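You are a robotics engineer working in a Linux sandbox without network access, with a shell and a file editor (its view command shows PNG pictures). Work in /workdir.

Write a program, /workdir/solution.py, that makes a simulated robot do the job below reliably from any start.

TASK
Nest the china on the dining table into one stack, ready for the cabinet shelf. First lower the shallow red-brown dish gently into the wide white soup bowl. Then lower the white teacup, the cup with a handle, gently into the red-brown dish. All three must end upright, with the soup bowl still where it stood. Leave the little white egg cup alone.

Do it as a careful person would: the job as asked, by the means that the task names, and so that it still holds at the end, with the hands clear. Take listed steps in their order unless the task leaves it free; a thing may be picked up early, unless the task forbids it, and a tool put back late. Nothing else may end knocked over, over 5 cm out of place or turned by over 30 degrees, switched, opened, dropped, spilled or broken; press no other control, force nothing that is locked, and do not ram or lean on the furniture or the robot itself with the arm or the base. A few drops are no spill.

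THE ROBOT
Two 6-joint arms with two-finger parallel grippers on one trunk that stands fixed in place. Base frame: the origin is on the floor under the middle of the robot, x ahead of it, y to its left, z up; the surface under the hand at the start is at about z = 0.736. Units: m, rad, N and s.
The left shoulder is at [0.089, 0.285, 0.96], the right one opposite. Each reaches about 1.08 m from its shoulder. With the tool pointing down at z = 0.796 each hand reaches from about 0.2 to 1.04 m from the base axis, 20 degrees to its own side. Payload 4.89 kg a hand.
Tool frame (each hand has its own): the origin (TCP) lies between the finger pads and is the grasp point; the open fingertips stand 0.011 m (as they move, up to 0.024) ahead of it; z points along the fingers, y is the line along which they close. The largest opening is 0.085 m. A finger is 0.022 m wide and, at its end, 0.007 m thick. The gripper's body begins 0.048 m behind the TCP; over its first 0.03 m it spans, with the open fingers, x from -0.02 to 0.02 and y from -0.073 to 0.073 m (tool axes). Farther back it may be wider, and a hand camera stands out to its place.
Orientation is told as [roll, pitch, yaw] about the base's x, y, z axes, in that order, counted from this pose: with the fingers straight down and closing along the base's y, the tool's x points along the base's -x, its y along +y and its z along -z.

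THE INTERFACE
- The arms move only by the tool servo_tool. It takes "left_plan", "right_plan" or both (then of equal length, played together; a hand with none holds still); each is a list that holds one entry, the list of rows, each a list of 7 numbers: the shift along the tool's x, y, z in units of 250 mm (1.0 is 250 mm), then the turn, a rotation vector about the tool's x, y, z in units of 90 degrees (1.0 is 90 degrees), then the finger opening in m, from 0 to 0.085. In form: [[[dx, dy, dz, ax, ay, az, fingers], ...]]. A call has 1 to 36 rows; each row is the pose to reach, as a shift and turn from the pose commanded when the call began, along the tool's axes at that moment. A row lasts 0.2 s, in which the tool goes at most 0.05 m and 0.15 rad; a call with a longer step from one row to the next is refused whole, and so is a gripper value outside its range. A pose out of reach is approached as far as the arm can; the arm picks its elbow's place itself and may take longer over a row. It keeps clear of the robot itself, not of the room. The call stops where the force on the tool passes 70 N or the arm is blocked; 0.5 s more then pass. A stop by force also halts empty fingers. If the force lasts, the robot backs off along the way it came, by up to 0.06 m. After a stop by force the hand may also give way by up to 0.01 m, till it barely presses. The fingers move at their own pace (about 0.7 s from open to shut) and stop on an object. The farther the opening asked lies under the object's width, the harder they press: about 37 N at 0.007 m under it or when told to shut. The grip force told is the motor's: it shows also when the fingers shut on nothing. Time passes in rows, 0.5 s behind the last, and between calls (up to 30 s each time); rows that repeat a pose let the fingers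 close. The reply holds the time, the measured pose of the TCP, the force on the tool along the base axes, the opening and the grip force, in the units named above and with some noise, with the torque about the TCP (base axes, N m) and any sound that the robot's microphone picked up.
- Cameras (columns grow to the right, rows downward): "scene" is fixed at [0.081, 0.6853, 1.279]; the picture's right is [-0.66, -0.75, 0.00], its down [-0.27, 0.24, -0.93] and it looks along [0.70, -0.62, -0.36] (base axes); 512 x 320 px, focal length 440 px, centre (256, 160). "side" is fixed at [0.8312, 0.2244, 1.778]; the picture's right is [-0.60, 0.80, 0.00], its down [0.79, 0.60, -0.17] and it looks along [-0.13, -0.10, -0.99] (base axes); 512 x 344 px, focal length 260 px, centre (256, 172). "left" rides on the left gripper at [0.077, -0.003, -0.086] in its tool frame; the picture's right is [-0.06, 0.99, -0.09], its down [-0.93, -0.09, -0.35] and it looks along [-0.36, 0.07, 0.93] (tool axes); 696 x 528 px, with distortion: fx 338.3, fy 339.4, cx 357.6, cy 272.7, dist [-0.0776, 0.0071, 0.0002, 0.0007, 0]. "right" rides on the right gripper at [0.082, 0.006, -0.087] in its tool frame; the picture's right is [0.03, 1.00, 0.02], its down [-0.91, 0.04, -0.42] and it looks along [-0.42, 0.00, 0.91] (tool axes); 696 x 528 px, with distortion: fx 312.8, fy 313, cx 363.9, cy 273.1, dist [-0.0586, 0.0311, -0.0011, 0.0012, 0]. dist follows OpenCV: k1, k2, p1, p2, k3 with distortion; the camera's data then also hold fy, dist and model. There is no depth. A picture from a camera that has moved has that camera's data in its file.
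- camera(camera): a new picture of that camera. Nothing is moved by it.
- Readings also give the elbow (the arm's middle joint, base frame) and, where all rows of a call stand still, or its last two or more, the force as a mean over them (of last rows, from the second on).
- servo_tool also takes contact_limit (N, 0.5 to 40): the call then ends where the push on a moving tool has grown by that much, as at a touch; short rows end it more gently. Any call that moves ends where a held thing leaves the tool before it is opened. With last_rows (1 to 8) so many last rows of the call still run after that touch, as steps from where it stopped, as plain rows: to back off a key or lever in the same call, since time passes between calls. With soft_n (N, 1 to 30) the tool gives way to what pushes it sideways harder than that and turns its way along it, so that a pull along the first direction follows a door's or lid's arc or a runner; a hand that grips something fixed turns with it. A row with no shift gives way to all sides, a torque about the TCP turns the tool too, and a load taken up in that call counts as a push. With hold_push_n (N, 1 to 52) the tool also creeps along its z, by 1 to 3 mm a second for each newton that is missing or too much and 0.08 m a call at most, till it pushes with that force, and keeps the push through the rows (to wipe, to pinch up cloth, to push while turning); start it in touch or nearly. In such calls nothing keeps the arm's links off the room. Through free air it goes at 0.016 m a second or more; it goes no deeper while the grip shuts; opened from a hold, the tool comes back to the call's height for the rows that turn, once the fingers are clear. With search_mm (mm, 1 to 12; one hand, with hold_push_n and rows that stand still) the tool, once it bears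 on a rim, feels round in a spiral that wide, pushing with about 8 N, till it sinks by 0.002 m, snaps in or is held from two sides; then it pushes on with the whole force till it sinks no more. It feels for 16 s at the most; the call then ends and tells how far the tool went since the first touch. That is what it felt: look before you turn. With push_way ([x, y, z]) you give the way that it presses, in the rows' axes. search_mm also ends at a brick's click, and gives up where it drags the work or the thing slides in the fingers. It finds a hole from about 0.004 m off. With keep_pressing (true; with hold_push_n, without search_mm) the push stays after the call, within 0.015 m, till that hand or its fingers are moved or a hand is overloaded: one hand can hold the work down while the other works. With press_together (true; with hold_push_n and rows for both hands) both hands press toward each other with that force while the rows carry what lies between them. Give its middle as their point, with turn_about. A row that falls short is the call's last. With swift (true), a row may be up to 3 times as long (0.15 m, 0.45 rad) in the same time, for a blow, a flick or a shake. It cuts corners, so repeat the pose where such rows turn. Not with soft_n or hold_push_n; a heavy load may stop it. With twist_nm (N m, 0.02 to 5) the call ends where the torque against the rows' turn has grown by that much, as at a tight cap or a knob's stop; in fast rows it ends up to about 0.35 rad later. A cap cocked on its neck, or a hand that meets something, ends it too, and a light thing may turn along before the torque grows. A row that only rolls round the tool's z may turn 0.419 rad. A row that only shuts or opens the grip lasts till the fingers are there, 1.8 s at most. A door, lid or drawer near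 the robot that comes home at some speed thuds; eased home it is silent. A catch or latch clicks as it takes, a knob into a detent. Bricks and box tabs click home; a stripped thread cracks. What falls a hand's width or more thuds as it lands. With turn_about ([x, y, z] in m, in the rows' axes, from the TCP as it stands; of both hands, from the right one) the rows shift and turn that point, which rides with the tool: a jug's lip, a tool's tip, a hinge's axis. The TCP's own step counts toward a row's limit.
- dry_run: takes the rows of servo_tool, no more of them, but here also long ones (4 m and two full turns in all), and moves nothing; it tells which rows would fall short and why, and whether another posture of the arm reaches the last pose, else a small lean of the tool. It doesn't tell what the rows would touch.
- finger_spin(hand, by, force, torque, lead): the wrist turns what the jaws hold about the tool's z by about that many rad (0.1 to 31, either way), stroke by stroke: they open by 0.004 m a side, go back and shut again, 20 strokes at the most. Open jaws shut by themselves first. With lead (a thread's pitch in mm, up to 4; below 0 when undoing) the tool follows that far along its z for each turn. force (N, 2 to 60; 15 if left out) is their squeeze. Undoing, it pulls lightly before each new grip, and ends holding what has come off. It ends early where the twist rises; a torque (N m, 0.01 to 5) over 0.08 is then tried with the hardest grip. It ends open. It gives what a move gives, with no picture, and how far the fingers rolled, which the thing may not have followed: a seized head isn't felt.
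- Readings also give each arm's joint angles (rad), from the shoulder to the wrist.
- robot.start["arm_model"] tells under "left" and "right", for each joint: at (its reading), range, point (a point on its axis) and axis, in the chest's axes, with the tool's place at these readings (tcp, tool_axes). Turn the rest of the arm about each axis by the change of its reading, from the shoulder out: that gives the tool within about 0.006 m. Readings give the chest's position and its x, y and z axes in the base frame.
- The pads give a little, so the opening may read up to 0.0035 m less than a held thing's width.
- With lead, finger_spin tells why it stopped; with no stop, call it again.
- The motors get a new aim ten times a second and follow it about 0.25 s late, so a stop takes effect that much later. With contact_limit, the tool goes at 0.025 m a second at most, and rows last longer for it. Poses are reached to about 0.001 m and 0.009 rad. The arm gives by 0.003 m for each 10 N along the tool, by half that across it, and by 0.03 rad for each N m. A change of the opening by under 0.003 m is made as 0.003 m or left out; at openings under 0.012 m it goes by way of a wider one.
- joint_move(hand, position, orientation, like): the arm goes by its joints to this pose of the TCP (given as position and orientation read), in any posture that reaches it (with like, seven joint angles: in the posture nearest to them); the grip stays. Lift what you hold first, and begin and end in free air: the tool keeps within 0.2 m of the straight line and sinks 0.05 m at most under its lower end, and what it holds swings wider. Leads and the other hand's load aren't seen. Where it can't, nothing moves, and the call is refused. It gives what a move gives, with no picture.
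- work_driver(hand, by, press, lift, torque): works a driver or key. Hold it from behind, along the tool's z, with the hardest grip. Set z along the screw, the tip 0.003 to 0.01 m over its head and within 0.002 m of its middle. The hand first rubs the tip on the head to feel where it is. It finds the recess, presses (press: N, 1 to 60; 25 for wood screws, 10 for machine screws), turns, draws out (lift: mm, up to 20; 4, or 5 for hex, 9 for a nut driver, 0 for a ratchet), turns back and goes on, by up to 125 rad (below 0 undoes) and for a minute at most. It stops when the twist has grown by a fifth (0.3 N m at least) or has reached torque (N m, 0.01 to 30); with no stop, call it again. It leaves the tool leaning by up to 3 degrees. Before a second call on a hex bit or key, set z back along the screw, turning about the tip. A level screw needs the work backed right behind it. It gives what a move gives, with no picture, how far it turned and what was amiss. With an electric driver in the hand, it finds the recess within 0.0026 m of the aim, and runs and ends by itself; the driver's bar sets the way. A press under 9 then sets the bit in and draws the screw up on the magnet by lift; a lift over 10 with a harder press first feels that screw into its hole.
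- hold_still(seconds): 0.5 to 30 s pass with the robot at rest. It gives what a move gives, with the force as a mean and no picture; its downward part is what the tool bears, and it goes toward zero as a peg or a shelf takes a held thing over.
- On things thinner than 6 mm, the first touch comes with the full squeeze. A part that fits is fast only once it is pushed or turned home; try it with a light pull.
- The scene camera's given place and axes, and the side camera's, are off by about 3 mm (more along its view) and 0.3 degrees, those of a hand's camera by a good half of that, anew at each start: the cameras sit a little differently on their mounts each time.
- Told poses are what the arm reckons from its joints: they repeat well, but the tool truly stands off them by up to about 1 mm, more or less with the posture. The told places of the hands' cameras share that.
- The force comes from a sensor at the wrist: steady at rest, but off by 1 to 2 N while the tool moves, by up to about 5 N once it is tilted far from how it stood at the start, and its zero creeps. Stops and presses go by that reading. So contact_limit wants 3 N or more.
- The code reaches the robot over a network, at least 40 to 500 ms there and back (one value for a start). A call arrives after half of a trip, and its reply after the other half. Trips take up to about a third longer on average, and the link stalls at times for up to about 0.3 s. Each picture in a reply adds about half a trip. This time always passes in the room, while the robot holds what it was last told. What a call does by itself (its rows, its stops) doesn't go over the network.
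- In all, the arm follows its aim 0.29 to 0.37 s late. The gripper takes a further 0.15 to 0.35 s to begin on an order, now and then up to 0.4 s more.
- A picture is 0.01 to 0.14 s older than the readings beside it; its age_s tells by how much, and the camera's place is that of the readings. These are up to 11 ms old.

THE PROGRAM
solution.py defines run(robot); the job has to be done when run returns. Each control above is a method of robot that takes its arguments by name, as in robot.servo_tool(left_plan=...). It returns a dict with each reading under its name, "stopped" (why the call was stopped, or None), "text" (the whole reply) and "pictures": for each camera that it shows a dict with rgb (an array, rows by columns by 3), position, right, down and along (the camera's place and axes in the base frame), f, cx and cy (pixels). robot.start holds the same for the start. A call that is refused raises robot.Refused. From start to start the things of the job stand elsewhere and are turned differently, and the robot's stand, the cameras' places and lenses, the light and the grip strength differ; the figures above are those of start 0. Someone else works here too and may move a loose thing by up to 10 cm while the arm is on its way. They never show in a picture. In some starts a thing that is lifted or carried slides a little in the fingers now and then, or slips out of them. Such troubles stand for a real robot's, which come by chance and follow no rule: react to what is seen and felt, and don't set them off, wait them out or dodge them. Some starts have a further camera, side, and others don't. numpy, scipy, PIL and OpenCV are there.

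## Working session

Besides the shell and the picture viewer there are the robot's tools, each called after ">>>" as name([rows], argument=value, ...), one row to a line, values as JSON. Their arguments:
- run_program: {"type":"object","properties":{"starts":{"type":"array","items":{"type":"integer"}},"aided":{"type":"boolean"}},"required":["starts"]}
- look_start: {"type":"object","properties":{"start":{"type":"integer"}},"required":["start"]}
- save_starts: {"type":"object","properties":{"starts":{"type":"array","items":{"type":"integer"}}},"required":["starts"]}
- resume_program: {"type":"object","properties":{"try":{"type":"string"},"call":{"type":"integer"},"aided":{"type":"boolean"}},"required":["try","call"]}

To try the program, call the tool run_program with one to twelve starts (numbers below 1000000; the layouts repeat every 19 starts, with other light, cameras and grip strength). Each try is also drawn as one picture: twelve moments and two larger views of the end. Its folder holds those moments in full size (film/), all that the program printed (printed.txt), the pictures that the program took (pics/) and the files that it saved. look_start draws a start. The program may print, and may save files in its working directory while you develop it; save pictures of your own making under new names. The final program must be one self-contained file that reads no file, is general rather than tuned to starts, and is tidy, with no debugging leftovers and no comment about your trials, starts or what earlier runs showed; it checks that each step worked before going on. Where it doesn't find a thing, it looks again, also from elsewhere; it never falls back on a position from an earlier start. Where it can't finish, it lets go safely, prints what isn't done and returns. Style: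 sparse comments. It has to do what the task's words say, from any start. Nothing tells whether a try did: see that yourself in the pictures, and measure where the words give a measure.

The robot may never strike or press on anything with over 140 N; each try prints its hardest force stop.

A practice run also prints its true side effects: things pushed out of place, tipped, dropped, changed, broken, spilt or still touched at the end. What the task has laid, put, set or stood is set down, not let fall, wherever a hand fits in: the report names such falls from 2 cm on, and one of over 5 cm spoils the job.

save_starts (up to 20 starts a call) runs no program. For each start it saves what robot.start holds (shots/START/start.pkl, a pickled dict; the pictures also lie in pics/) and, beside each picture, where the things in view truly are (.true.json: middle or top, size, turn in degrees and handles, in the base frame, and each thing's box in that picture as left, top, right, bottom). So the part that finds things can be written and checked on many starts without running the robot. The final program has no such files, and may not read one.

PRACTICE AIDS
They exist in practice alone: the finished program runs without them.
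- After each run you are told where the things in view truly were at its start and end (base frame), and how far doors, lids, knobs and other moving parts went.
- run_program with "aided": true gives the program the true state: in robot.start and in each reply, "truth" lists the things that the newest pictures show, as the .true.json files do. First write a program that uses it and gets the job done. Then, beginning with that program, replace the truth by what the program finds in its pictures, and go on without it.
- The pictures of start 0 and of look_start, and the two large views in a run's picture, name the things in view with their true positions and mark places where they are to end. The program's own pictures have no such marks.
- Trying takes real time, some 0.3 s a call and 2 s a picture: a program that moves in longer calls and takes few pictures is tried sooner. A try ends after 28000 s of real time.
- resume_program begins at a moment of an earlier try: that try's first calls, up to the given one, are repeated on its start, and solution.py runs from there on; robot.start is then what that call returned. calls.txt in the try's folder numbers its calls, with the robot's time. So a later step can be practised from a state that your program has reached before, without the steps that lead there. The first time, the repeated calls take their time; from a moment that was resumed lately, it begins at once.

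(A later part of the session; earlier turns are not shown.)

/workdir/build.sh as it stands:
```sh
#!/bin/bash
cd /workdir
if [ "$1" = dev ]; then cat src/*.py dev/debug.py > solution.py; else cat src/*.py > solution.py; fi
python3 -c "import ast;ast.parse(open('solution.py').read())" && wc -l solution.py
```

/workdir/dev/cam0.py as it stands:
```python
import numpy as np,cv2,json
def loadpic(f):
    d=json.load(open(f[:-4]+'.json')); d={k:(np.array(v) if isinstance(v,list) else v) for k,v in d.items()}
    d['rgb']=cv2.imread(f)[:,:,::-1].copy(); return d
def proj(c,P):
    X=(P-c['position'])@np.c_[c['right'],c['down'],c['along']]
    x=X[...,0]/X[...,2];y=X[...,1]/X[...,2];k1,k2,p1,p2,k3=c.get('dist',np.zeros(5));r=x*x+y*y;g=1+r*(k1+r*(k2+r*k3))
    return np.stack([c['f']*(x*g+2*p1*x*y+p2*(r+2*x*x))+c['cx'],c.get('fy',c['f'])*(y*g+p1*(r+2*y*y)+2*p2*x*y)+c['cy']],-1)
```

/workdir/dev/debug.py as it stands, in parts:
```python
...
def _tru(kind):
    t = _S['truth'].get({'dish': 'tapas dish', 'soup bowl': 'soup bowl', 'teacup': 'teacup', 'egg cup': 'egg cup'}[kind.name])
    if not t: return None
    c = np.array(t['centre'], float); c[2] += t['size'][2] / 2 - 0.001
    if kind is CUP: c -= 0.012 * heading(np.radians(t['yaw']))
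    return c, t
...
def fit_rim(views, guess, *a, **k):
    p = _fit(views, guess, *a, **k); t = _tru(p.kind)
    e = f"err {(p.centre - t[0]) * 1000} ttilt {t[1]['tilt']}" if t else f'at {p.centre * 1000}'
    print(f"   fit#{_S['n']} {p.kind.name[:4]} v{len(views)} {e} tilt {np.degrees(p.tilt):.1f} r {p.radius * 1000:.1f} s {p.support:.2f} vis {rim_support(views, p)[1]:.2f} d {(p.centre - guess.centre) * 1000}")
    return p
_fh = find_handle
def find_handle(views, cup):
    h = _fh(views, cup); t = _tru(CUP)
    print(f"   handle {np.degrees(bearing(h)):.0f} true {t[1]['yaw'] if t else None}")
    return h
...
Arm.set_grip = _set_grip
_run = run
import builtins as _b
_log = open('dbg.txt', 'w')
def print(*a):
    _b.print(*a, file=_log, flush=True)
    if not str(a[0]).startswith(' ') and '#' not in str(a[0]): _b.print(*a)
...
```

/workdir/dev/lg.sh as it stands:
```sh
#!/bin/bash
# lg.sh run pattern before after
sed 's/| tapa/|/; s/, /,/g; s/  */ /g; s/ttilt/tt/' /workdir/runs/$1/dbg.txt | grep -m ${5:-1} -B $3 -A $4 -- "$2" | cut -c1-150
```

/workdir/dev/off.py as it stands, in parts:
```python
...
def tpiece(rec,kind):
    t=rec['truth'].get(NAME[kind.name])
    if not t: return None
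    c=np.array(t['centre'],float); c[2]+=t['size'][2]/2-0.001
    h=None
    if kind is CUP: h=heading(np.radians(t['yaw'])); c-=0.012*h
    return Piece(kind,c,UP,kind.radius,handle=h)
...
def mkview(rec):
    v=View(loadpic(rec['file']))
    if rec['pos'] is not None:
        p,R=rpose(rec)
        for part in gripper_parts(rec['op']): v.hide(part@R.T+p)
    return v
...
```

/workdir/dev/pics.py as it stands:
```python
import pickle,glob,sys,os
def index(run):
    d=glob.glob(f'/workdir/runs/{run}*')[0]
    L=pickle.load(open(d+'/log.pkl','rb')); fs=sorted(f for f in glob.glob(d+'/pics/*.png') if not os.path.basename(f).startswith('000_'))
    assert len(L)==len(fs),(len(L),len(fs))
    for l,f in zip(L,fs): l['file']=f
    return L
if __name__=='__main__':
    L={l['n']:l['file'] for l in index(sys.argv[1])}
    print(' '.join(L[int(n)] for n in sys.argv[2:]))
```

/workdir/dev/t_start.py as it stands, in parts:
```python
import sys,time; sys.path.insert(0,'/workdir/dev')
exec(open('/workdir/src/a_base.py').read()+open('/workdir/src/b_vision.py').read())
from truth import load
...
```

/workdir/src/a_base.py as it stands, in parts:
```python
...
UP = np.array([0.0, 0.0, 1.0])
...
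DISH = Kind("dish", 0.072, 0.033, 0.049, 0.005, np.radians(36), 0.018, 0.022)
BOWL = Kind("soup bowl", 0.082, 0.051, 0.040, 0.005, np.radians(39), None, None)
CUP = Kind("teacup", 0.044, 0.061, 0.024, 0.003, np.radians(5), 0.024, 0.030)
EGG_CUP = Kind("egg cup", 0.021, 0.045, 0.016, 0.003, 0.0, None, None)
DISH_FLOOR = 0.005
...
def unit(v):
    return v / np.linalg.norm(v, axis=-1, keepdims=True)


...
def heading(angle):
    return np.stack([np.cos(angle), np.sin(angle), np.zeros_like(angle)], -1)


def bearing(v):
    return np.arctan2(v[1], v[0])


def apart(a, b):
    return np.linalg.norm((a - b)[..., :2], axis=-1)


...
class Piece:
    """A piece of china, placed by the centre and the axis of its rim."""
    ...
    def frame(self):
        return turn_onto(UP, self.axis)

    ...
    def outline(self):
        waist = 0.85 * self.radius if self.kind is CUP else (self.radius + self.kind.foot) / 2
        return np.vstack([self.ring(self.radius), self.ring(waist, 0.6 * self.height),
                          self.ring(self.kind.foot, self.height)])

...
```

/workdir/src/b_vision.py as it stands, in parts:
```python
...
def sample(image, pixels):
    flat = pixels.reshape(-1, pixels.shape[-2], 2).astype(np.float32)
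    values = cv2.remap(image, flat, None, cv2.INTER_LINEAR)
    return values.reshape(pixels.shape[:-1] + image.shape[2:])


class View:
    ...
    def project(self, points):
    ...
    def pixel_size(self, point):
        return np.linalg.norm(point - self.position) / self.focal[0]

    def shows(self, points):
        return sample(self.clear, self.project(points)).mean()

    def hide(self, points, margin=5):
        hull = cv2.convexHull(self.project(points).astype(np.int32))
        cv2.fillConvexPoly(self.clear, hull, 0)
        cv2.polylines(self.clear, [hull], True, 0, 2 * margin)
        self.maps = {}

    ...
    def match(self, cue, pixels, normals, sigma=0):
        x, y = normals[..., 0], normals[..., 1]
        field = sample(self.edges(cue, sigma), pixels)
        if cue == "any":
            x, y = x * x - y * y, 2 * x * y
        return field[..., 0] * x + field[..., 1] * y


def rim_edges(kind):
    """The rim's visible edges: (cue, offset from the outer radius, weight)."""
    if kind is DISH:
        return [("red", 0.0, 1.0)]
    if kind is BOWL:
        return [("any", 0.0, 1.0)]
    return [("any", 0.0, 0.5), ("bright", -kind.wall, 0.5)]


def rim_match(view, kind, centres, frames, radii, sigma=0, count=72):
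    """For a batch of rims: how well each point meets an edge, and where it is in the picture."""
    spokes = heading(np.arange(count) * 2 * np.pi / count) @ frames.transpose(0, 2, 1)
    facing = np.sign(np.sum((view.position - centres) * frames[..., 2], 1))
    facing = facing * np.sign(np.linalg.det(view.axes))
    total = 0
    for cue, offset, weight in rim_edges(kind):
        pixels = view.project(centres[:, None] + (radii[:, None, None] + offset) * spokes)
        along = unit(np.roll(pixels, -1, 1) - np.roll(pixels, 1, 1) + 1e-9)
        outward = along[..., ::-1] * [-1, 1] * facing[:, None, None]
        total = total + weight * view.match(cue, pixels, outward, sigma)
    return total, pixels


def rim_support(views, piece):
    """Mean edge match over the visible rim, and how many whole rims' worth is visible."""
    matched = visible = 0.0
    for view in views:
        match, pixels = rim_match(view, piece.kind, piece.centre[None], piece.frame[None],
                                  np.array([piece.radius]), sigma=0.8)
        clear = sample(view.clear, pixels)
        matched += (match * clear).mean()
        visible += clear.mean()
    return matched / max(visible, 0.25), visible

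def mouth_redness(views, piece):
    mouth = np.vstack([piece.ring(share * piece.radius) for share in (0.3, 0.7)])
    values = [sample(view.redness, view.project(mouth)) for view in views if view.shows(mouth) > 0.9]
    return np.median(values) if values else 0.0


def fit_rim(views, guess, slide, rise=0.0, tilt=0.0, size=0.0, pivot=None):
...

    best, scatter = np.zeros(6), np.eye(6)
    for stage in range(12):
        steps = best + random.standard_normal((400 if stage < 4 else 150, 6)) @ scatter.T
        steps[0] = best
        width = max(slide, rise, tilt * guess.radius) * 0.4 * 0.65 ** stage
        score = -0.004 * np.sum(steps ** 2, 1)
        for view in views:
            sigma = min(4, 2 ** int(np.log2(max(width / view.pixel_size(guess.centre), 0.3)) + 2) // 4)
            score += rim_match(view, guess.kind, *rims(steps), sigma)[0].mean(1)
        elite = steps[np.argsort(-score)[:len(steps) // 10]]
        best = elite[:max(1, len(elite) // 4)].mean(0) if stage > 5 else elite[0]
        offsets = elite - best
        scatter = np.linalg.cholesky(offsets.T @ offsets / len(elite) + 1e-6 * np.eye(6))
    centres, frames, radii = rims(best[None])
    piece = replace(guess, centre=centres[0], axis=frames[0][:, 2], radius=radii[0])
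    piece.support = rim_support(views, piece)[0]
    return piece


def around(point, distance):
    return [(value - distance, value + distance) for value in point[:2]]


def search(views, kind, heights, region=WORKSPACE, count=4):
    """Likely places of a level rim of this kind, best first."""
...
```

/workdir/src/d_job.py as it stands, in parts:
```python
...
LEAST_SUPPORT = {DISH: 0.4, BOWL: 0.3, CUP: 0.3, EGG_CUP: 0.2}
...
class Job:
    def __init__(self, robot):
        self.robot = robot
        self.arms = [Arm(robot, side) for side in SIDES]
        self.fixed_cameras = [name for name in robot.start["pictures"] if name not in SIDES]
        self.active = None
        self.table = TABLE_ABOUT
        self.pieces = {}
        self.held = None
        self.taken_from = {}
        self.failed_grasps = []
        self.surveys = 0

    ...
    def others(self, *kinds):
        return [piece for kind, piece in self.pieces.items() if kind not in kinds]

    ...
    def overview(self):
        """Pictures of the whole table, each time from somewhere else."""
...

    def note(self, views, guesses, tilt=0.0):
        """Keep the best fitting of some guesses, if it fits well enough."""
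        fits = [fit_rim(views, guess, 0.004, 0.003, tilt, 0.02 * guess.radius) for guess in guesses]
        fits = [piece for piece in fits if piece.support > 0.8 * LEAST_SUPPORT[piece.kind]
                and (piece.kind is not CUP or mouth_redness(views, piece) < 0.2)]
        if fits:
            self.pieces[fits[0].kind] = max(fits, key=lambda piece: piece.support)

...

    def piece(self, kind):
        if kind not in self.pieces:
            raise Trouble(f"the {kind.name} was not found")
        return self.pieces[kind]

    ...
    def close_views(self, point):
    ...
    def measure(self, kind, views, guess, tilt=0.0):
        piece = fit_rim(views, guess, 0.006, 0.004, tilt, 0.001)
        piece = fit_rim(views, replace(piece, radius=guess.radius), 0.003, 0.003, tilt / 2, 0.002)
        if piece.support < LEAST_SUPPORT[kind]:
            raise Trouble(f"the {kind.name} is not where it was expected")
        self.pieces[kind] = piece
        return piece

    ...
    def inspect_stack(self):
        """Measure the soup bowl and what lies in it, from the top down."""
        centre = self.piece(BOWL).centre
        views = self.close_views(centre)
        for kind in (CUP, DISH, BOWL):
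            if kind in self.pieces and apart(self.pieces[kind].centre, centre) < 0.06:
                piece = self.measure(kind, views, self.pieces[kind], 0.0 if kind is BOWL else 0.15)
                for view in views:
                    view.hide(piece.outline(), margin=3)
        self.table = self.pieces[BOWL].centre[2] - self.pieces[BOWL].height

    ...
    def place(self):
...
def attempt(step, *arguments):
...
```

>>> run_program(starts=[19,20,21,22,23,25,26,27,28,29,31,37], aided=true)

```text
start 19: the program ran to its end; ended at 176 s after 101 calls; force stops 0; side effects: none; picture: runs/013_start19/film.png
truly, at the start (base frame, m): tapas dish middle [0.667, -0.042, 0.753], turned 40.0 degrees; soup bowl top [0.794, 0.139, 0.741], turned 55.0 degrees; teacup middle [0.998, 0.38, 0.767], turned -40.0 degrees; terracotta dish top [0.667, -0.042, 0.741], turned 40.0 degrees; soup bowl middle [0.794, 0.139, 0.762], turned 55.0 degrees
truly, at the end (base frame, m): tapas dish middle [0.793, 0.136, 0.774], turned 53.0 degrees; soup bowl top [0.792, 0.136, 0.741], turned 52.0 degrees; teacup middle [0.795, 0.128, 0.793], turned -46.0 degrees; terracotta dish top [0.793, 0.136, 0.762], turned 53.0 degrees
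Done: the dish stands in the soup bowl and the teacup in the dish.
END 176.0 tapa [0.793, 0.136, 0.774] t3 teac [0.795, 0.128, 0.793] t3 soup [0.792, 0.136, 0.762] t0

start 20: the program ran to its end; ended at 209 s after 106 calls; force stops 0; side effects: none; picture: runs/013_start20/film.png
truly, at the start (base frame, m): tapas dish middle [0.492, -0.118, 0.762], turned 138.0 degrees; soup bowl top [0.823, 0.085, 0.75], turned 54.0 degrees; teacup middle [1.038, 0.13, 0.776], turned 57.0 degrees; terracotta dish top [0.492, -0.118, 0.75], turned 138.0 degrees; soup bowl middle [0.823, 0.085, 0.771], turned 54.0 degrees; egg cup middle [0.979, -0.105, 0.766], turned 34.0 degrees
truly, at the end (base frame, m): tapas dish middle [0.821, 0.087, 0.782], turned 132.0 degrees; soup bowl top [0.821, 0.087, 0.75], turned 54.0 degrees; teacup middle [0.828, 0.094, 0.801], turned 53.0 degrees; terracotta dish top [0.821, 0.087, 0.77], turned 132.0 degrees
Done: the dish stands in the soup bowl and the teacup in the dish.
END 209.2 tapa [0.821, 0.087, 0.782] t1 teac [0.828, 0.094, 0.801] t1 soup [0.821, 0.087, 0.771] t0

start 21: the program ran to its end; ended at 268 s after 142 calls; force stops 0; side effects: none; picture: runs/013_start21/film.png
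truly, at the start (base frame, m): tapas dish middle [0.47, -0.083, 0.754], turned 127.0 degrees; soup bowl top [0.809, 0.079, 0.742], turned 51.0 degrees; teacup middle [1.096, 0.319, 0.768], turned 112.0 degrees; terracotta dish top [0.47, -0.083, 0.742], turned 127.0 degrees; soup bowl middle [0.809, 0.079, 0.763], turned 51.0 degrees
truly, at the end (base frame, m): tapas dish middle [0.81, 0.079, 0.774], turned 131.0 degrees; soup bowl top [0.81, 0.079, 0.742], turned 51.0 degrees; teacup middle [0.81, 0.089, 0.793], turned 84.0 degrees; terracotta dish top [0.81, 0.079, 0.762], turned 131.0 degrees
Trouble: the right arm was stopped: stopped in row 10 (right hand): the held thing left the tool; the commanded pose is now the measured one.
Done: the dish stands in the soup bowl and the teacup in the dish.
END 267.6 tapa [0.81, 0.079, 0.774] t1 teac [0.81, 0.089, 0.793] t1 soup [0.81, 0.079, 0.763] t0

start 22: the program ran to its end; ended at 238 s after 105 calls; force stops 0; side effects: none; picture: runs/013_start22/film.png
truly, at the start (base frame, m): tapas dish middle [0.406, -0.142, 0.752], turned 19.0 degrees; soup bowl top [0.766, 0.079, 0.74], turned 44.0 degrees; teacup middle [1.039, 0.34, 0.766], turned 62.0 degrees; terracotta dish top [0.406, -0.142, 0.74], turned 19.0 degrees; soup bowl middle [0.766, 0.079, 0.761], turned 44.0 degrees; egg cup middle [0.936, -0.11, 0.759], turned 95.0 degrees
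truly, at the end (base frame, m): tapas dish middle [0.762, 0.081, 0.773], turned 22.0 degrees; soup bowl top [0.762, 0.08, 0.74], turned 45.0 degrees; teacup middle [0.763, 0.092, 0.793], turned 68.0 degrees; terracotta dish top [0.762, 0.081, 0.761], turned 22.0 degrees
Done: the dish stands in the soup bowl and the teacup in the dish.
END 237.8 tapa [0.762, 0.081, 0.773] t2 teac [0.763, 0.092, 0.793] t2 soup [0.762, 0.08, 0.761] t0

start 23: the program ran to its end; ended at 188 s after 107 calls; force stops 0; side effects: none; picture: runs/013_start23/film.png
truly, at the start (base frame, m): tapas dish middle [0.515, -0.123, 0.758], turned -27.0 degrees; soup bowl top [0.796, 0.138, 0.746], turned 67.0 degrees; teacup middle [1.002, 0.224, 0.772], turned 47.0 degrees; terracotta dish top [0.515, -0.123, 0.746], turned -27.0 degrees; soup bowl middle [0.796, 0.138, 0.767], turned 67.0 degrees
truly, at the end (base frame, m): tapas dish middle [0.794, 0.138, 0.78], turned -26.0 degrees; soup bowl top [0.795, 0.139, 0.746], turned 67.0 degrees; teacup middle [0.803, 0.149, 0.8], turned 47.0 degrees; terracotta dish top [0.794, 0.138, 0.768], turned -26.0 degrees
Done: the dish stands in the soup bowl and the teacup in the dish.
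END 188.2 tapa [0.794, 0.138, 0.78] t2 teac [0.803, 0.149, 0.8] t2 soup [0.795, 0.139, 0.767] t0

start 25: the program ran to its end; ended at 206 s after 109 calls; force stops 0; side effects: none; picture: runs/013_start25/film.png
truly, at the start (base frame, m): tapas dish middle [0.624, 0.04, 0.752], turned 18.0 degrees; soup bowl top [0.847, 0.075, 0.74], turned 20.0 degrees; teacup middle [0.956, -0.089, 0.766], turned 89.0 degrees; terracotta dish top [0.624, 0.04, 0.74], turned 18.0 degrees
truly, at the end (base frame, m): tapas dish middle [0.847, 0.072, 0.773], turned 17.0 degrees; soup bowl top [0.848, 0.072, 0.74], turned 22.0 degrees; teacup middle [0.844, 0.078, 0.792], turned 90.0 degrees; terracotta dish top [0.847, 0.072, 0.761], turned 17.0 degrees
Done: the dish stands in the soup bowl and the teacup in the dish.
END 206.1 tapa [0.847, 0.072, 0.773] t1 teac [0.844, 0.078, 0.792] t1 soup [0.848, 0.072, 0.761] t0

start 26: the program ran to its end; ended at 250 s after 124 calls; force stops 0; side effects: none; picture: runs/013_start26/film.png
truly, at the start (base frame, m): tapas dish middle [0.483, -0.155, 0.76], turned 33.0 degrees; soup bowl top [0.795, 0.104, 0.748], turned 50.0 degrees; teacup middle [1.029, 0.186, 0.774], turned 58.0 degrees; terracotta dish top [0.483, -0.155, 0.748], turned 33.0 degrees
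truly, at the end (base frame, m): tapas dish middle [0.792, 0.105, 0.78], turned 16.0 degrees; soup bowl top [0.792, 0.105, 0.748], turned 50.0 degrees; teacup middle [0.798, 0.112, 0.799], turned 58.0 degrees; terracotta dish top [0.792, 0.105, 0.768], turned 16.0 degrees
Trouble: the dish has moved.
Done: the dish stands in the soup bowl and the teacup in the dish.
END 250.1 tapa [0.792, 0.105, 0.78] t1 teac [0.798, 0.112, 0.799] t1 soup [0.792, 0.105, 0.769] t0

start 27: the program ran to its end; ended at 686 s after 279 calls; force stops 0; side effects: teacup tipped; picture: runs/013_start27/film.png
truly, at the start (base frame, m): tapas dish middle [0.426, -0.133, 0.752], turned 42.0 degrees; soup bowl top [0.778, 0.076, 0.74], turned 35.0 degrees; teacup middle [0.998, 0.136, 0.766], turned 36.0 degrees; terracotta dish top [0.426, -0.133, 0.74], turned 42.0 degrees; soup bowl middle [0.778, 0.076, 0.761], turned 35.0 degrees
truly, at the end (base frame, m): tapas dish middle [0.778, 0.077, 0.774], turned 36.0 degrees; soup bowl top [0.778, 0.076, 0.74], turned 35.0 degrees; teacup middle [0.982, 0.211, 0.766], turned 1.0 degrees; terracotta dish top [0.778, 0.077, 0.762], turned 36.0 degrees
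Trouble: the left arm was stopped: stopped in row 9 (left hand): the held thing left the tool; the commanded pose is now the measured one.
Trouble: the teacup was not found.
Trouble: the teacup was not found.
Trouble: the teacup was not found.
Trouble: the teacup was not found.
Trouble: the teacup was not found.
Trouble: the teacup was not found.
Trouble: the teacup was not found.
Not done: the teacup is not known to stand in the dish.
END 685.8 tapa [0.778, 0.077, 0.774] t1 teac [0.982, 0.211, 0.766] t58 soup [0.778, 0.076, 0.761] t0

start 28: the program ran to its end; ended at 250 s after 119 calls; force stops 0; side effects: none; picture: runs/013_start28/film.png
truly, at the start (base frame, m): tapas dish middle [0.6, -0.013, 0.756], turned 65.0 degrees; soup bowl top [0.757, 0.157, 0.743], turned 60.0 degrees; teacup middle [0.955, 0.42, 0.77], turned 51.0 degrees; terracotta dish top [0.6, -0.013, 0.743], turned 65.0 degrees; soup bowl middle [0.757, 0.157, 0.764], turned 60.0 degrees
truly, at the end (base frame, m): tapas dish middle [0.756, 0.155, 0.776], turned 72.0 degrees; soup bowl top [0.756, 0.155, 0.743], turned 61.0 degrees; teacup middle [0.763, 0.164, 0.795], turned 52.0 degrees; terracotta dish top [0.756, 0.155, 0.764], turned 72.0 degrees
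Trouble: the dish has moved.
Done: the dish stands in the soup bowl and the teacup in the dish.
END 249.6 tapa [0.756, 0.155, 0.776] t0 teac [0.763, 0.164, 0.795] t0 soup [0.756, 0.155, 0.764] t0

start 29: the program ran to its end; ended at 261 s after 136 calls; force stops 0; side effects: none; picture: runs/013_start29/film.png
truly, at the start (base frame, m): tapas dish middle [0.48, -0.155, 0.759], turned 18.0 degrees; soup bowl top [0.842, 0.06, 0.747], turned 24.0 degrees; teacup middle [1.029, -0.013, 0.773], turned -62.0 degrees; terracotta dish top [0.48, -0.155, 0.747], turned 18.0 degrees; soup bowl middle [0.842, 0.06, 0.768], turned 24.0 degrees
truly, at the end (base frame, m): tapas dish middle [0.842, 0.059, 0.781], turned 22.0 degrees; soup bowl top [0.842, 0.058, 0.747], turned 24.0 degrees; teacup middle [0.846, 0.045, 0.799], turned -69.0 degrees; terracotta dish top [0.841, 0.059, 0.769], turned 22.0 degrees
Trouble: the dish has moved.
Done: the dish stands in the soup bowl and the teacup in the dish.
END 260.5 tapa [0.842, 0.059, 0.781] t3 teac [0.846, 0.045, 0.799] t3 soup [0.842, 0.058, 0.768] t0

start 31: the program ran to its end; ended at 275 s after 141 calls; force stops 0; side effects: none; picture: runs/013_start31/film.png
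truly, at the start (base frame, m): tapas dish middle [0.669, -0.094, 0.755], turned 32.0 degrees; soup bowl top [0.82, 0.067, 0.743], turned 41.0 degrees; teacup middle [1.006, 0.015, 0.769], turned -127.0 degrees; terracotta dish top [0.669, -0.094, 0.743], turned 32.0 degrees; soup bowl middle [0.82, 0.067, 0.764], turned 41.0 degrees
truly, at the end (base frame, m): tapas dish middle [0.819, 0.068, 0.776], turned 40.0 degrees; soup bowl top [0.819, 0.068, 0.743], turned 40.0 degrees; teacup middle [0.813, 0.06, 0.795], turned -125.0 degrees; terracotta dish top [0.82, 0.068, 0.764], turned 40.0 degrees
Trouble: the right arm was stopped: stopped in row 10 (right hand): the held thing left the tool; the commanded pose is now the measured one.
Done: the dish stands in the soup bowl and the teacup in the dish.
END 274.8 tapa [0.819, 0.068, 0.776] t2 teac [0.813, 0.06, 0.795] t2 soup [0.819, 0.068, 0.764] t0

start 37: the program ran to its end; ended at 188 s after 105 calls; force stops 0; side effects: none; picture: runs/013_start37/film.png
truly, at the start (base frame, m): tapas dish middle [0.456, -0.155, 0.753], turned -97.0 degrees; soup bowl top [0.824, 0.028, 0.741], turned 54.0 degrees; teacup middle [1.024, 0.085, 0.767], turned 44.0 degrees; terracotta dish top [0.456, -0.155, 0.741], turned -97.0 degrees; soup bowl middle [0.824, 0.028, 0.762], turned 54.0 degrees
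truly, at the end (base frame, m): tapas dish middle [0.824, 0.03, 0.773], turned -92.0 degrees; soup bowl top [0.824, 0.03, 0.741], turned 54.0 degrees; teacup middle [0.832, 0.034, 0.792], turned 36.0 degrees; terracotta dish top [0.824, 0.03, 0.761], turned -92.0 degrees
Done: the dish stands in the soup bowl and the teacup in the dish.
END 188.2 tapa [0.824, 0.03, 0.773] t0 teac [0.832, 0.034, 0.792] t0 soup [0.824, 0.03, 0.762] t0
```

```bash
cd /workdir; for s in 27 21 31; do dev/lg.sh 013_start$s "left the tool" 6 2 | cut -c1-135 | grep -v Trouble; echo; done; ls runs/013_start27/pics | wc -l; python3 - <<'EOF'
import sys; sys.path.insert(0,'dev')
from pics import index
print([(l['n'],l['cam'][0]) for l in index('013_start27') if 70<l['n']<125])
EOF
```

```text
plan_grasp #73 t=157.3 l op 0.0 | [0.778,0.077,0.774] t1 teac [0.998,0.136,0.766] t0 soup [0.778,0.076,0.761] t0
 grasp left [135. -15.] -1
 fit#75 teac v1 err [-1.9 0.8 0.5] tt 0 tilt 0.0 r 43.4 s 0.67 vis 0.86 d [-0.4 1.2 0. ]
 fit#77 teac v1 err [-1.8 0.6 0.5] tt 0 tilt 0.0 r 43.2 s 0.64 vis 0.78 d [ 0.1 -0.1 0. ]
 fit#80 teac v1 err [-1.8 1.3 0.5] tt 0 tilt 0.0 r 42.9 s 0.51 vis 0.71 d [0.1 0.7 0. ]
 grip#81 0.0000 -> 0.0073 f 44.0 | [0.778,0.077,0.774] t1 teac [0.995,0.139,0.767] t0 soup [0.778,0.076,0.761] t0
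 stop 82 stopped in row 9 (left hand): the held thing left the tool; the commanded pose is now the measured one
recover #82 t=177.7 l op 0.0 | [0.778,0.077,0.774] t1 teac [0.979,0.224,0.768] t77 soup [0.778,0.076,0.761] t0

plan_grasp #25 t=52.6 r op 0.0851 | [0.47,-0.083,0.754] t0 teac [1.096,0.319,0.768] t0 soup [0.809,0.079,0.763] t0
 grasp right [285. 0.] -1
 fit#27 dish v1 err [-3. -2.5 -0. ] tt 0 tilt 1.1 r 71.0 s 0.91 vis 0.93 d [-2.3 0.1 0. ]
 fit#29 dish v1 err [-1.7 -2.7 -0. ] tt 0 tilt 1.1 r 72.3 s 0.84 vis 0.83 d [ 1.3 -0.2 0. ]
 fit#32 dish v1 err [-0.7 -2.3 -0. ] tt 0 tilt 1.1 r 73.5 s 0.74 vis 0.78 d [1. 0.5 0. ]
 grip#33 0.0000 -> 0.0035 f 39.2 | [0.471,-0.086,0.756] t3 teac [1.096,0.319,0.768] t0 soup [0.809,0.079,0.763] t0
 stop 34 stopped in row 10 (right hand): the held thing left the tool; the commanded pose is now the measured one
recover #34 t=67.9 r op 0.0 | [0.477,-0.107,0.754] t0 teac [1.096,0.319,0.768] t0 soup [0.809,0.079,0.763] t0

plan_grasp #25 t=57.5 r op 0.0853 | [0.669,-0.094,0.755] t0 teac [1.006,0.015,0.769] t0 soup [0.82,0.067,0.764] t0
 grasp right [135. 0.] 1
 fit#27 dish v1 err [-1. 2.2 -2.1] tt 0 tilt 0.7 r 71.3 s 0.92 vis 0.93 d [-0.2 -0. 0. ]
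 fit#29 dish v1 err [-0.4 1.9 -2.1] tt 0 tilt 0.7 r 71.8 s 0.90 vis 0.85 d [ 0.7 -0.2 0. ]
 fit#32 dish v1 err [ 0.1 1.8 -2.1] tt 0 tilt 0.7 r 72.2 s 0.90 vis 0.78 d [ 0.4 -0.2 0. ]
 grip#33 0.0000 -> 0.0041 f 25.6 | [0.662,-0.097,0.759] t5 teac [1.006,0.015,0.769] t0 soup [0.82,0.067,0.764] t0
 stop 34 stopped in row 10 (right hand): the held thing left the tool; the commanded pose is now the measured one
recover #34 t=73.5 r op 0.0 | [0.674,-0.078,0.755] t0 teac [1.006,0.015,0.769] t0 soup [0.82,0.067,0.764] t0

282
[(71, 'l'), (73, 'l'), (75, 'l'), (77, 'l'), (80, 'l'), (84, 'l'), (86, 'l'), (89, 'r'), (91, 'r'), (92, 's'), (93, 's'), (95, 'r'), (97, 'r'), (100, 'l'), (102, 'l'), (103, 's'), (104, 's'), (106, 'l'), (108, 'l'), (110, 'l'), (112, 'l'), (114, 'l'), (117, 'r'), (119, 'r'), (120, 's'), (121, 's'), (123, 'r')]
```

```bash
cd /workdir && cat > /tmp/t8.py <<'EOF'
exec(open('/workdir/dev/off.py').read())
L={l['n']:l for l in index('013_start27')}
ims=[]
for n in (86,91,93,102,106,108,110,114):
    v=mkview(L[n]); c=np.array([.982,.211,.766]); x,y=v.project(c); r=0.09/v.pixel_size(c)
    M=np.array([[140/r,0,140-x*140/r],[0,140/r,140-y*140/r]]); ims.append(cv2.warpAffine(v.rgb[...,::-1].astype(np.uint8),M,(280,280),flags=cv2.INTER_CUBIC))
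    print(n,L[n]['truth']['teacup']['centre'],L[n]['truth']['teacup']['tilt'],end='; ')
print(L[n]['truth']['teacup'])
cv2.imwrite('/tmp/a.png',np.vstack([np.hstack(ims[:4]),np.hstack(ims[4:])]))
EOF
python3 /tmp/t8.py
```

```text
86 [0.982, 0.211, 0.766] 58; 91 [0.982, 0.211, 0.766] 58; 93 [0.982, 0.211, 0.766] 58; 102 [0.982, 0.211, 0.766] 58; 106 [0.982, 0.211, 0.766] 58; 108 [0.982, 0.211, 0.766] 58; 110 [0.982, 0.211, 0.766] 58; 114 [0.982, 0.211, 0.766] 58; {'name': 'teacup', 'centre': [0.982, 0.211, 0.766], 'size': [0.112, 0.088, 0.062], 'yaw': 1.0, 'tilt': 58, 'foot_top_z': [0.692, 0.84]}
```

View /tmp/a.png

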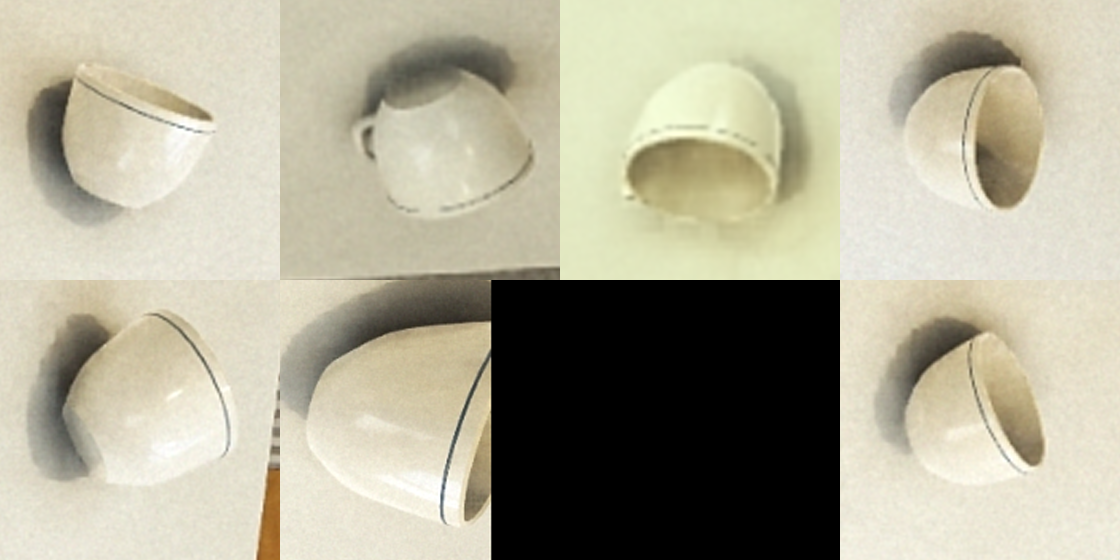

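```bash
cd /workdir && cat > dev/ed.py <<'EOF'
class Ed:
    def __init__(e,f): e.f='/workdir/src/'+f; e.s=open(e.f).read()
    def rep(e,a,b):
        assert e.s.count(a)==1,(a,e.s.count(a)); e.s=e.s.replace(a,b); e.save()
    def sub(e,start,end,new):
        i=e.s.index(start); j=e.s.index(end,i) if end else len(e.s); e.s=e.s[:i]+new+e.s[j:]; e.save()
    def save(e): open(e.f,'w').write(e.s)
EOF
cp -r src dev/src_v2; python3 - <<'EOF'
exec(open('/workdir/dev/ed.py').read())
e=Ed('b_vision.py')
e.sub('def rim_match','def mouth_redness','''def rim_match(view, kind, centres, frames, radii, sigma=0, count=72):
    """For a batch of rims: how well each point meets an edge, and whether it is visible."""
    spokes = heading(np.arange(count) * 2 * np.pi / count) @ frames.transpose(0, 2, 1)
    sight = (view.position - centres)[:, None]
    from_above = np.sum(sight * frames[:, None, :, 2], 2) > 0
    in_front = from_above | (np.sum(sight * spokes, 2) > radii[:, None])
    total = 0
    for cue, offset, weight in rim_edges(kind):
        pixels = view.project(centres[:, None] + (radii[:, None, None] + offset) * spokes)
        along = unit(np.roll(pixels, -1, 1) - np.roll(pixels, 1, 1) + 1e-9)
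        outward = along[..., ::-1] * [-1, 1] * np.sign(np.linalg.det(view.axes))
        total = total + np.where(from_above, weight, offset == 0) * view.match(cue, pixels, outward, sigma)
    return total * in_front, sample(view.clear, pixels) * in_front


def rim_support(views, piece):
    """Mean edge match over the visible part of the rim."""
    matched, visible = np.sum([rim_match(view, piece.kind, piece.centre[None], piece.frame[None],
                                         np.array([piece.radius]), sigma=0.8) for view in views], 0)
    return matched.mean() / max(visible.mean(), 0.25)


''')
e.rep("piece.support = rim_support(views, piece)[0]","piece.support = rim_support(views, piece)")
e.rep('def find_handle','''def search_tipped(views, kind, table, region, count=8):
    """Likely poses of a piece that lies tilted on the table, best first."""
    xs, ys = np.meshgrid(*(np.arange(low, high, 0.006) for low, high in region))
    places = np.column_stack([xs.ravel(), ys.ravel(), np.full(xs.size, table)])
    views = [view for view in views if view.shows(places) > 0.2]
    found = []
    for tilt in np.radians((20, 40, 60, 80)):
        for azimuth in np.radians(range(0, 360, 15)):
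            piece = Piece(kind, np.zeros(3), np.sin(tilt) * heading(azimuth) + np.cos(tilt) * UP, kind.radius)
            centres = places - piece.outline()[:, 2].min() * UP
            score = sum(rim_match(view, kind, centres, piece.frame[None], np.array([kind.radius]), 2, 24)[0].mean(1)
                        for view in views)
            found.append(replace(piece, centre=centres[np.argmax(score)], support=np.max(score)))
    return sorted(found, key=lambda piece: -piece.support)[:count]


def find_handle''')
d=open('/workdir/dev/debug.py').read()
d=d.replace(" vis {rim_support(views, p)[1]:.2f}","")
open('/workdir/dev/debug.py','w').write(d)
EOF
cat > /tmp/t9.py <<'EOF'
exec(open('/workdir/dev/off.py').read())
import multiprocessing as mp
L=[l for l in index('013_start27') if l['n']>82 and l['phase']==['survey']]
def one(a):
    k,side=a
    recs=[l for l in L[6*k:6*k+6] if side or l['cam']!='side']; vs=[mkview(l) for l in recs]
    for v in vs:
        for kind in (DISH,BOWL): v.hide(tpiece(recs[0],kind).outline(),2)
    t=time.time(); c=search_tipped(vs,CUP,.735,around(np.array([.99,.13]),.2)); t=time.time()-t
    f=[fit_rim(vs,p,.004,.003,.12,.0005) for p in c]; b=max(f,key=lambda p:p.support)
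    c2=search_tipped(vs,CUP,.735,around(np.array([.93,.52]),.2)); f2=[fit_rim(vs,p,.004,.003,.12,.0005) for p in c2]
    return f"{k} {side} {t:.0f}s best {b.centre*1000} tilt {np.degrees(b.tilt):.0f} az {np.degrees(bearing(b.axis)):.0f} s {b.support:.2f} | "+' '.join(f'{q.support:.2f}' for q in f)+' | false '+' '.join(f'{q.support:.2f}' for q in sorted(f2,key=lambda p:-p.support)[:2])
with mp.Pool(2) as P: print('\n'.join(P.map(one,[(0,0),(0,1),(1,0),(1,1),(2,0),(2,1)])))
EOF
python3 /tmp/t9.py
```

```text
0 0 14s best [977.9 234.2 786.2] tilt 59 az 71 s 0.43 | 0.43 0.42 0.43 0.41 0.42 0.27 0.24 0.23 | false 0.35 0.28
0 1 17s best [980.6 233.9 786.7] tilt 58 az 70 s 0.41 | 0.41 0.26 0.25 0.25 0.32 0.41 0.25 0.24 | false 0.35 0.28
1 0 13s best [979.5 232.3 786.2] tilt 59 az 71 s 0.42 | 0.42 0.24 0.25 0.23 0.25 0.22 0.21 0.42 | false 0.33 0.30
1 1 16s best [980.3 232.5 785.5] tilt 58 az 71 s 0.38 | 0.38 0.24 0.24 0.24 0.23 0.24 0.24 0.38 | false 0.33 0.30
2 0 14s best [977.8 233.1 785.5] tilt 58 az 72 s 0.41 | 0.41 0.41 0.22 0.32 0.24 0.22 0.34 0.22 | false 0.57 0.57
2 1 16s best [979.7 233.4 785.5] tilt 57 az 70 s 0.38 | 0.38 0.21 0.23 0.23 0.38 0.23 0.38 0.23 | false 0.57 0.57
```

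```bash
cd /workdir && python3 - <<'EOF'
exec(open('/workdir/dev/ed.py').read())
e=Ed('b_vision.py')
e.rep("max(visible.mean(), 0.25)","max(visible.mean(), 0.4 * len(views) - 0.15)")
EOF
sed -i "s/f'{q.support:.2f}' for q in sorted(f2,key=lambda p:-p.support)\[:2\])/f'{q.support:.2f} {q.centre*100} red {mouth_redness(vs,q):.2f}' for q in sorted(f2,key=lambda p:-p.support)[:1])+f' raw {c[0].support:.2f} {c2[0].support:.2f}'/; s/\[(0,0),(0,1),(1,0),(1,1),(2,0),(2,1)\]/[(0,0),(1,0),(2,0),(2,1)]/" /tmp/t9.py; python3 /tmp/t9.py
```

```text
0 0 14s best [977.9 234.2 786.2] tilt 59 az 71 s 0.43 | 0.43 0.42 0.43 0.41 0.42 0.27 0.24 0.23 | false 0.35 [104.8  60.3  78.4] red 0.04 raw 1.28 0.85
1 0 14s best [979.5 232.3 786.2] tilt 59 az 71 s 0.42 | 0.42 0.24 0.25 0.23 0.25 0.22 0.21 0.42 | false 0.33 [89.6 47.4 77.6] red 0.06 raw 1.42 0.94
2 0 14s best [977.8 233.1 785.5] tilt 58 az 72 s 0.41 | 0.41 0.41 0.22 0.32 0.24 0.22 0.34 0.22 | false 0.57 [112.7  57.1  77.9] red 0.04 raw 1.59 1.12
2 1 17s best [979.7 233.4 785.5] tilt 57 az 70 s 0.38 | 0.38 0.21 0.23 0.23 0.38 0.23 0.38 0.23 | false 0.49 [112.7  57.1  77.9] red 0.04 raw 1.70 1.12
```

```bash
cd /workdir && python3 - <<'EOF'
exec(open('/workdir/dev/ed.py').read())
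e=Ed('b_vision.py')
e.sub('def search_tipped','def find_handle','''def search_tipped(views, kind, spot, count=3):
    """Likely poses of a piece that lies tilted on the table near a spot on it, best first."""
    xs, ys = np.meshgrid(*(np.arange(low, high, 0.006) for low, high in around(spot, 0.22)))
    places = np.column_stack([xs.ravel(), ys.ravel(), np.full(xs.size, spot[2])])
    places = places[apart(places, spot) < 0.22]
    views = [view for view in views if view.shows(places) > 0.2]
    found = []
    for tilt in np.radians((20, 40, 60, 80)):
        for azimuth in np.radians(range(0, 360, 15)):
            piece = Piece(kind, np.zeros(3), np.sin(tilt) * heading(azimuth) + np.cos(tilt) * UP, kind.radius)
            rims = places - piece.outline()[:, 2].min() * UP, piece.frame[None], np.array([kind.radius])
            score = -apart(places, spot)
            for view in views:
                score += rim_match(view, kind, *rims, view.blur_for(0.004, spot), 24)[0].mean(1)
            found.append(replace(piece, centre=rims[0][np.argmax(score)], support=np.max(score)))
    return sorted(found, key=lambda piece: -piece.support)[:count]


''')
e.rep('''            sigma = min(4, 2 ** int(np.log2(max(width / view.pixel_size(guess.centre), 0.3)) + 2) // 4)
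            score += rim_match(view, guess.kind, *rims(steps), sigma)[0].mean(1)
''','''            score += rim_match(view, guess.kind, *rims(steps), view.blur_for(width, guess.centre))[0].mean(1)
''')
e.rep('''    def shows(self''','''    def blur_for(self, width, point):
        return max(sigma for sigma in (0, 1, 2, 4) if sigma <= width / self.pixel_size(point))

    def shows(self''')
e=Ed('d_job.py')
e.rep("        self.taken_from = {}\n","        self.last_seen = {}\n        self.taken_from = {}\n")
e.sub('    def note(self','    def piece(self','''    def support(self, kind):
        return self.pieces[kind].support if kind in self.pieces else 0.8 * LEAST_SUPPORT[kind]

    def note(self, views, guesses, tilt=0.0):
        """Keep the best fitting of some guesses, if it fits well enough."""
        for guess in guesses:
            piece = fit_rim(views, guess, 0.004, 0.003, tilt, 0.02 * guess.radius)
            if piece.support > self.support(piece.kind) and (piece.kind is not CUP or mouth_redness(views, piece) < 0.2):
                self.pieces[piece.kind] = piece

    def note_if_tipped(self, views, kind):
        """Where a piece does not show clearly as standing, look for it lying near its last place."""
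        if kind in self.last_seen and self.support(kind) < 1.1 * LEAST_SUPPORT[kind]:
            spot = np.r_[self.last_seen[kind][:2], self.table]
            near = self.close_views(spot + 0.1 * UP)
            mask(near, self.others(kind))
            self.note(views + near, search_tipped(views + near, kind, spot), 0.12)

    def survey(self):
        for _ in range(2):
            self.last_seen.update({kind: piece.centre for kind, piece in self.pieces.items()})
            self.pieces = {}
            attempt(self.find_pieces, self.overview())
            if len(self.pieces) == len(LEAST_SUPPORT):
                break

    def find_pieces(self, views):
        """Find the pieces roughly, on the table or in the stack."""
        heights = self.table + DISH.height + np.arange(-0.018, 0.04, 0.007)
        self.note(views, search(views, DISH, heights, count=2), 0.1)
        self.note_if_tipped(views, DISH)
        dish = self.piece(DISH)
        heights = [dish.centre[2] - dish.height + DISH_FLOOR + CUP.height]
        self.note(views, search(views, CUP, heights, around(dish.centre, 0.025), count=1), 0.05)
        mask(views, self.others())
        self.note(views, search(views, BOWL, self.table + BOWL.height + np.arange(-0.018, 0.02, 0.006), count=2))
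        self.table = self.piece(BOWL).centre[2] - BOWL.height
        for kind in (CUP, EGG_CUP):
            if kind not in self.pieces:
                found = search(views, kind, self.table + kind.height + np.array([-0.005, 0, 0.005]), count=12)
                self.note(views, [piece for piece in found if all(
                    apart(piece.centre, other.centre) > 0.8 * (piece.radius + other.radius)
                    for other in self.others())][:2])
                if kind is CUP:
                    self.note_if_tipped(views, CUP)

''')
e.rep('''                piece = self.measure(kind, views, self.pieces[kind], 0.0 if kind is BOWL else 0.15)
                for view in views:
                    view.hide(piece.outline(), margin=3)
''','''                mask(views, [self.measure(kind, views, self.pieces[kind], 0.0 if kind is BOWL else 0.15)])
''')
e=Ed('b_vision.py')
e.rep('def rim_edges','''def mask(views, pieces):
    for view in views:
        for piece in pieces:
            view.hide(piece.outline(), margin=2)


def rim_edges''')
d=open('/workdir/dev/debug.py').read()
d=d.replace("_run = run\n","""_ji = Job.__init__
def _init(self, robot):
    _ji(self, robot)
    if robot.start['time_s'] > 5 and _tru(CUP): self.last_seen[CUP] = _tru(CUP)[0] + [0.03, -0.07, 0]
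Job.__init__ = _init
_run = run
""")
open('/workdir/dev/debug.py','w').write(d)
EOF
./build.sh dev
```

```text
1196 solution.py
```

>>> resume_program(try="013_start27", call=85, aided=true)

```text
start 27: the program ran to its end; ended at 418 s after 99 calls; force stops 0; side effects: none; picture: runs/014_start27/film.png
truly, at the start (base frame, m): tapas dish middle [0.426, -0.133, 0.752], turned 42.0 degrees; soup bowl top [0.778, 0.076, 0.74], turned 35.0 degrees; teacup middle [0.998, 0.136, 0.766], turned 36.0 degrees; terracotta dish top [0.426, -0.133, 0.74], turned 42.0 degrees; soup bowl middle [0.778, 0.076, 0.761], turned 35.0 degrees
truly, at the end (base frame, m): tapas dish middle [0.778, 0.077, 0.774], turned 35.0 degrees; soup bowl top [0.778, 0.076, 0.74], turned 35.0 degrees; teacup middle [0.789, 0.084, 0.793], turned 27.0 degrees; terracotta dish top [0.778, 0.077, 0.762], turned 35.0 degrees
Trouble: the left arm was stopped: stopped in row 9 (left hand): the held thing left the tool; the commanded pose is now the measured one.
Done: the dish stands in the soup bowl and the teacup in the dish.
END 417.8 tapa [0.778, 0.077, 0.774] t1 teac [0.789, 0.084, 0.793] t1 soup [0.778, 0.076, 0.761] t0
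```

```bash
cd /workdir && cat > dev/cup.sh <<'EOF'
#!/bin/bash
# compact cup-only log
grep -v -E "fit#[0-9]+ (dish|soup|egg)|^inspect_stack|^sight|^place|^check_hold" /workdir/runs/$1/dbg.txt | sed 's/tapa \[[^]]*\] t[0-9]*//; s/soup \[[^]]*\] t[0-9]*//; s/, /,/g; s/  */ /g; s/err \[[^]]*\] ttilt/tt/; s/ d \[.*//; s/stopped in //' | cut -c1-100
EOF
chmod +x dev/cup.sh; dev/cup.sh 014_start27
```

```text
survey #0 t=187.9 | teac [0.982,0.211,0.766] t58 
 fit#11 teac v5 tt 58 tilt 6.3 r 42.5 s 0.14
 fit#11 teac v5 tt 58 tilt 0.0 r 42.8 s 0.19
 fit#17 teac v8 tt 58 tilt 54.5 r 42.2 s 0.36
 fit#17 teac v8 tt 58 tilt 80.6 r 43.4 s 0.18
 fit#17 teac v8 tt 58 tilt 56.3 r 42.4 s 0.36
inspect #23 t=259.8 l op 0.0848 | teac [0.982,0.211,0.766] t58 
 fit#29 teac v3 tt 58 tilt 57.7 r 43.4 s 0.47
 fit#29 teac v3 tt 58 tilt 58.0 r 43.5 s 0.47
 handle 133 true 1.0
plan_grasp #29 t=269.5 l op 0.0848 | teac [0.982,0.211,0.766] t58 
 grasp left [285. 35.] 1
 fit#33 teac v1 tt 58 tilt 58.0 r 43.1 s 0.70
 fit#35 teac v1 tt 58 tilt 58.0 r 43.0 s 0.70
 fit#38 teac v1 tt 58 tilt 58.0 r 42.4 s 0.54
 grip#39 0.0000 -> 0.0097 f 43.5 | teac [0.983,0.209,0.766] t58 
 stop 40 row 9 (left hand): the held thing left the tool; the commanded pose is now the measured one
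Trouble: the left arm was stopped: row 9 (left hand): the held thing left the tool; the commanded po
recover #40 t=298.9 l op 0.0 | teac [0.998,0.191,0.771] t21 
survey #40 t=298.9 l op 0.0 | teac [0.998,0.191,0.771] t21 
 fit#51 teac v5 tt 0 tilt 8.0 r 42.9 s 0.18
 fit#51 teac v5 tt 0 tilt 0.0 r 42.1 s 0.51
 fit#51 teac v5 tt 0 tilt 0.0 r 42.2 s 0.51
inspect #58 t=347.7 l op 0.0848 | teac [0.997,0.18,0.766] t0 
 fit#64 teac v3 tt 0 tilt 0.0 r 43.2 s 0.58
 fit#64 teac v3 tt 0 tilt 0.0 r 43.2 s 0.58
 handle 28 true 26.0
plan_grasp #64 t=357.7 l op 0.0848 | teac [0.997,0.18,0.766] t0 
 grasp left [120. -15.] -1
 fit#66 teac v1 tt 0 tilt 0.0 r 43.1 s 0.71
 fit#68 teac v1 tt 0 tilt 0.0 r 43.1 s 0.67
 fit#71 teac v1 tt 0 tilt 0.0 r 42.7 s 0.52
 grip#72 0.0000 -> 0.0081 f 44.3 | teac [0.995,0.183,0.767] t0 
 fit#74 teac v1 tt 3 tilt 2.5 r 42.6 s 0.49
 fit#76 teac v1 tt 2 tilt 2.0 r 42.8 s 0.50
 fit#78 teac v1 tt 1 tilt 0.2 r 43.1 s 0.55
 fit#81 teac v1 tt 1 tilt 0.3 r 43.1 s 0.54
 stop 84 row 21 (left hand): the force on the tool changed by as much as was asked; the commanded po
let_go #84 t=395.0 l op 0.0081 | teac [0.789,0.084,0.793] t0 
 contact [ 0.7 -0.1 -0.6]
 grip#85 0.0240 -> 0.024 f 0.0 | teac [0.789,0.084,0.793] t1 
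 fit#93 teac v3 tt 1 tilt 1.4 r 43.5 s 0.78
 fit#93 teac v3 tt 1 tilt 1.4 r 43.5 s 0.78
Done: the dish stands in the soup bowl and the teacup in the dish.
END 417.8 teac [0.789,0.084,0.793] t1 
```

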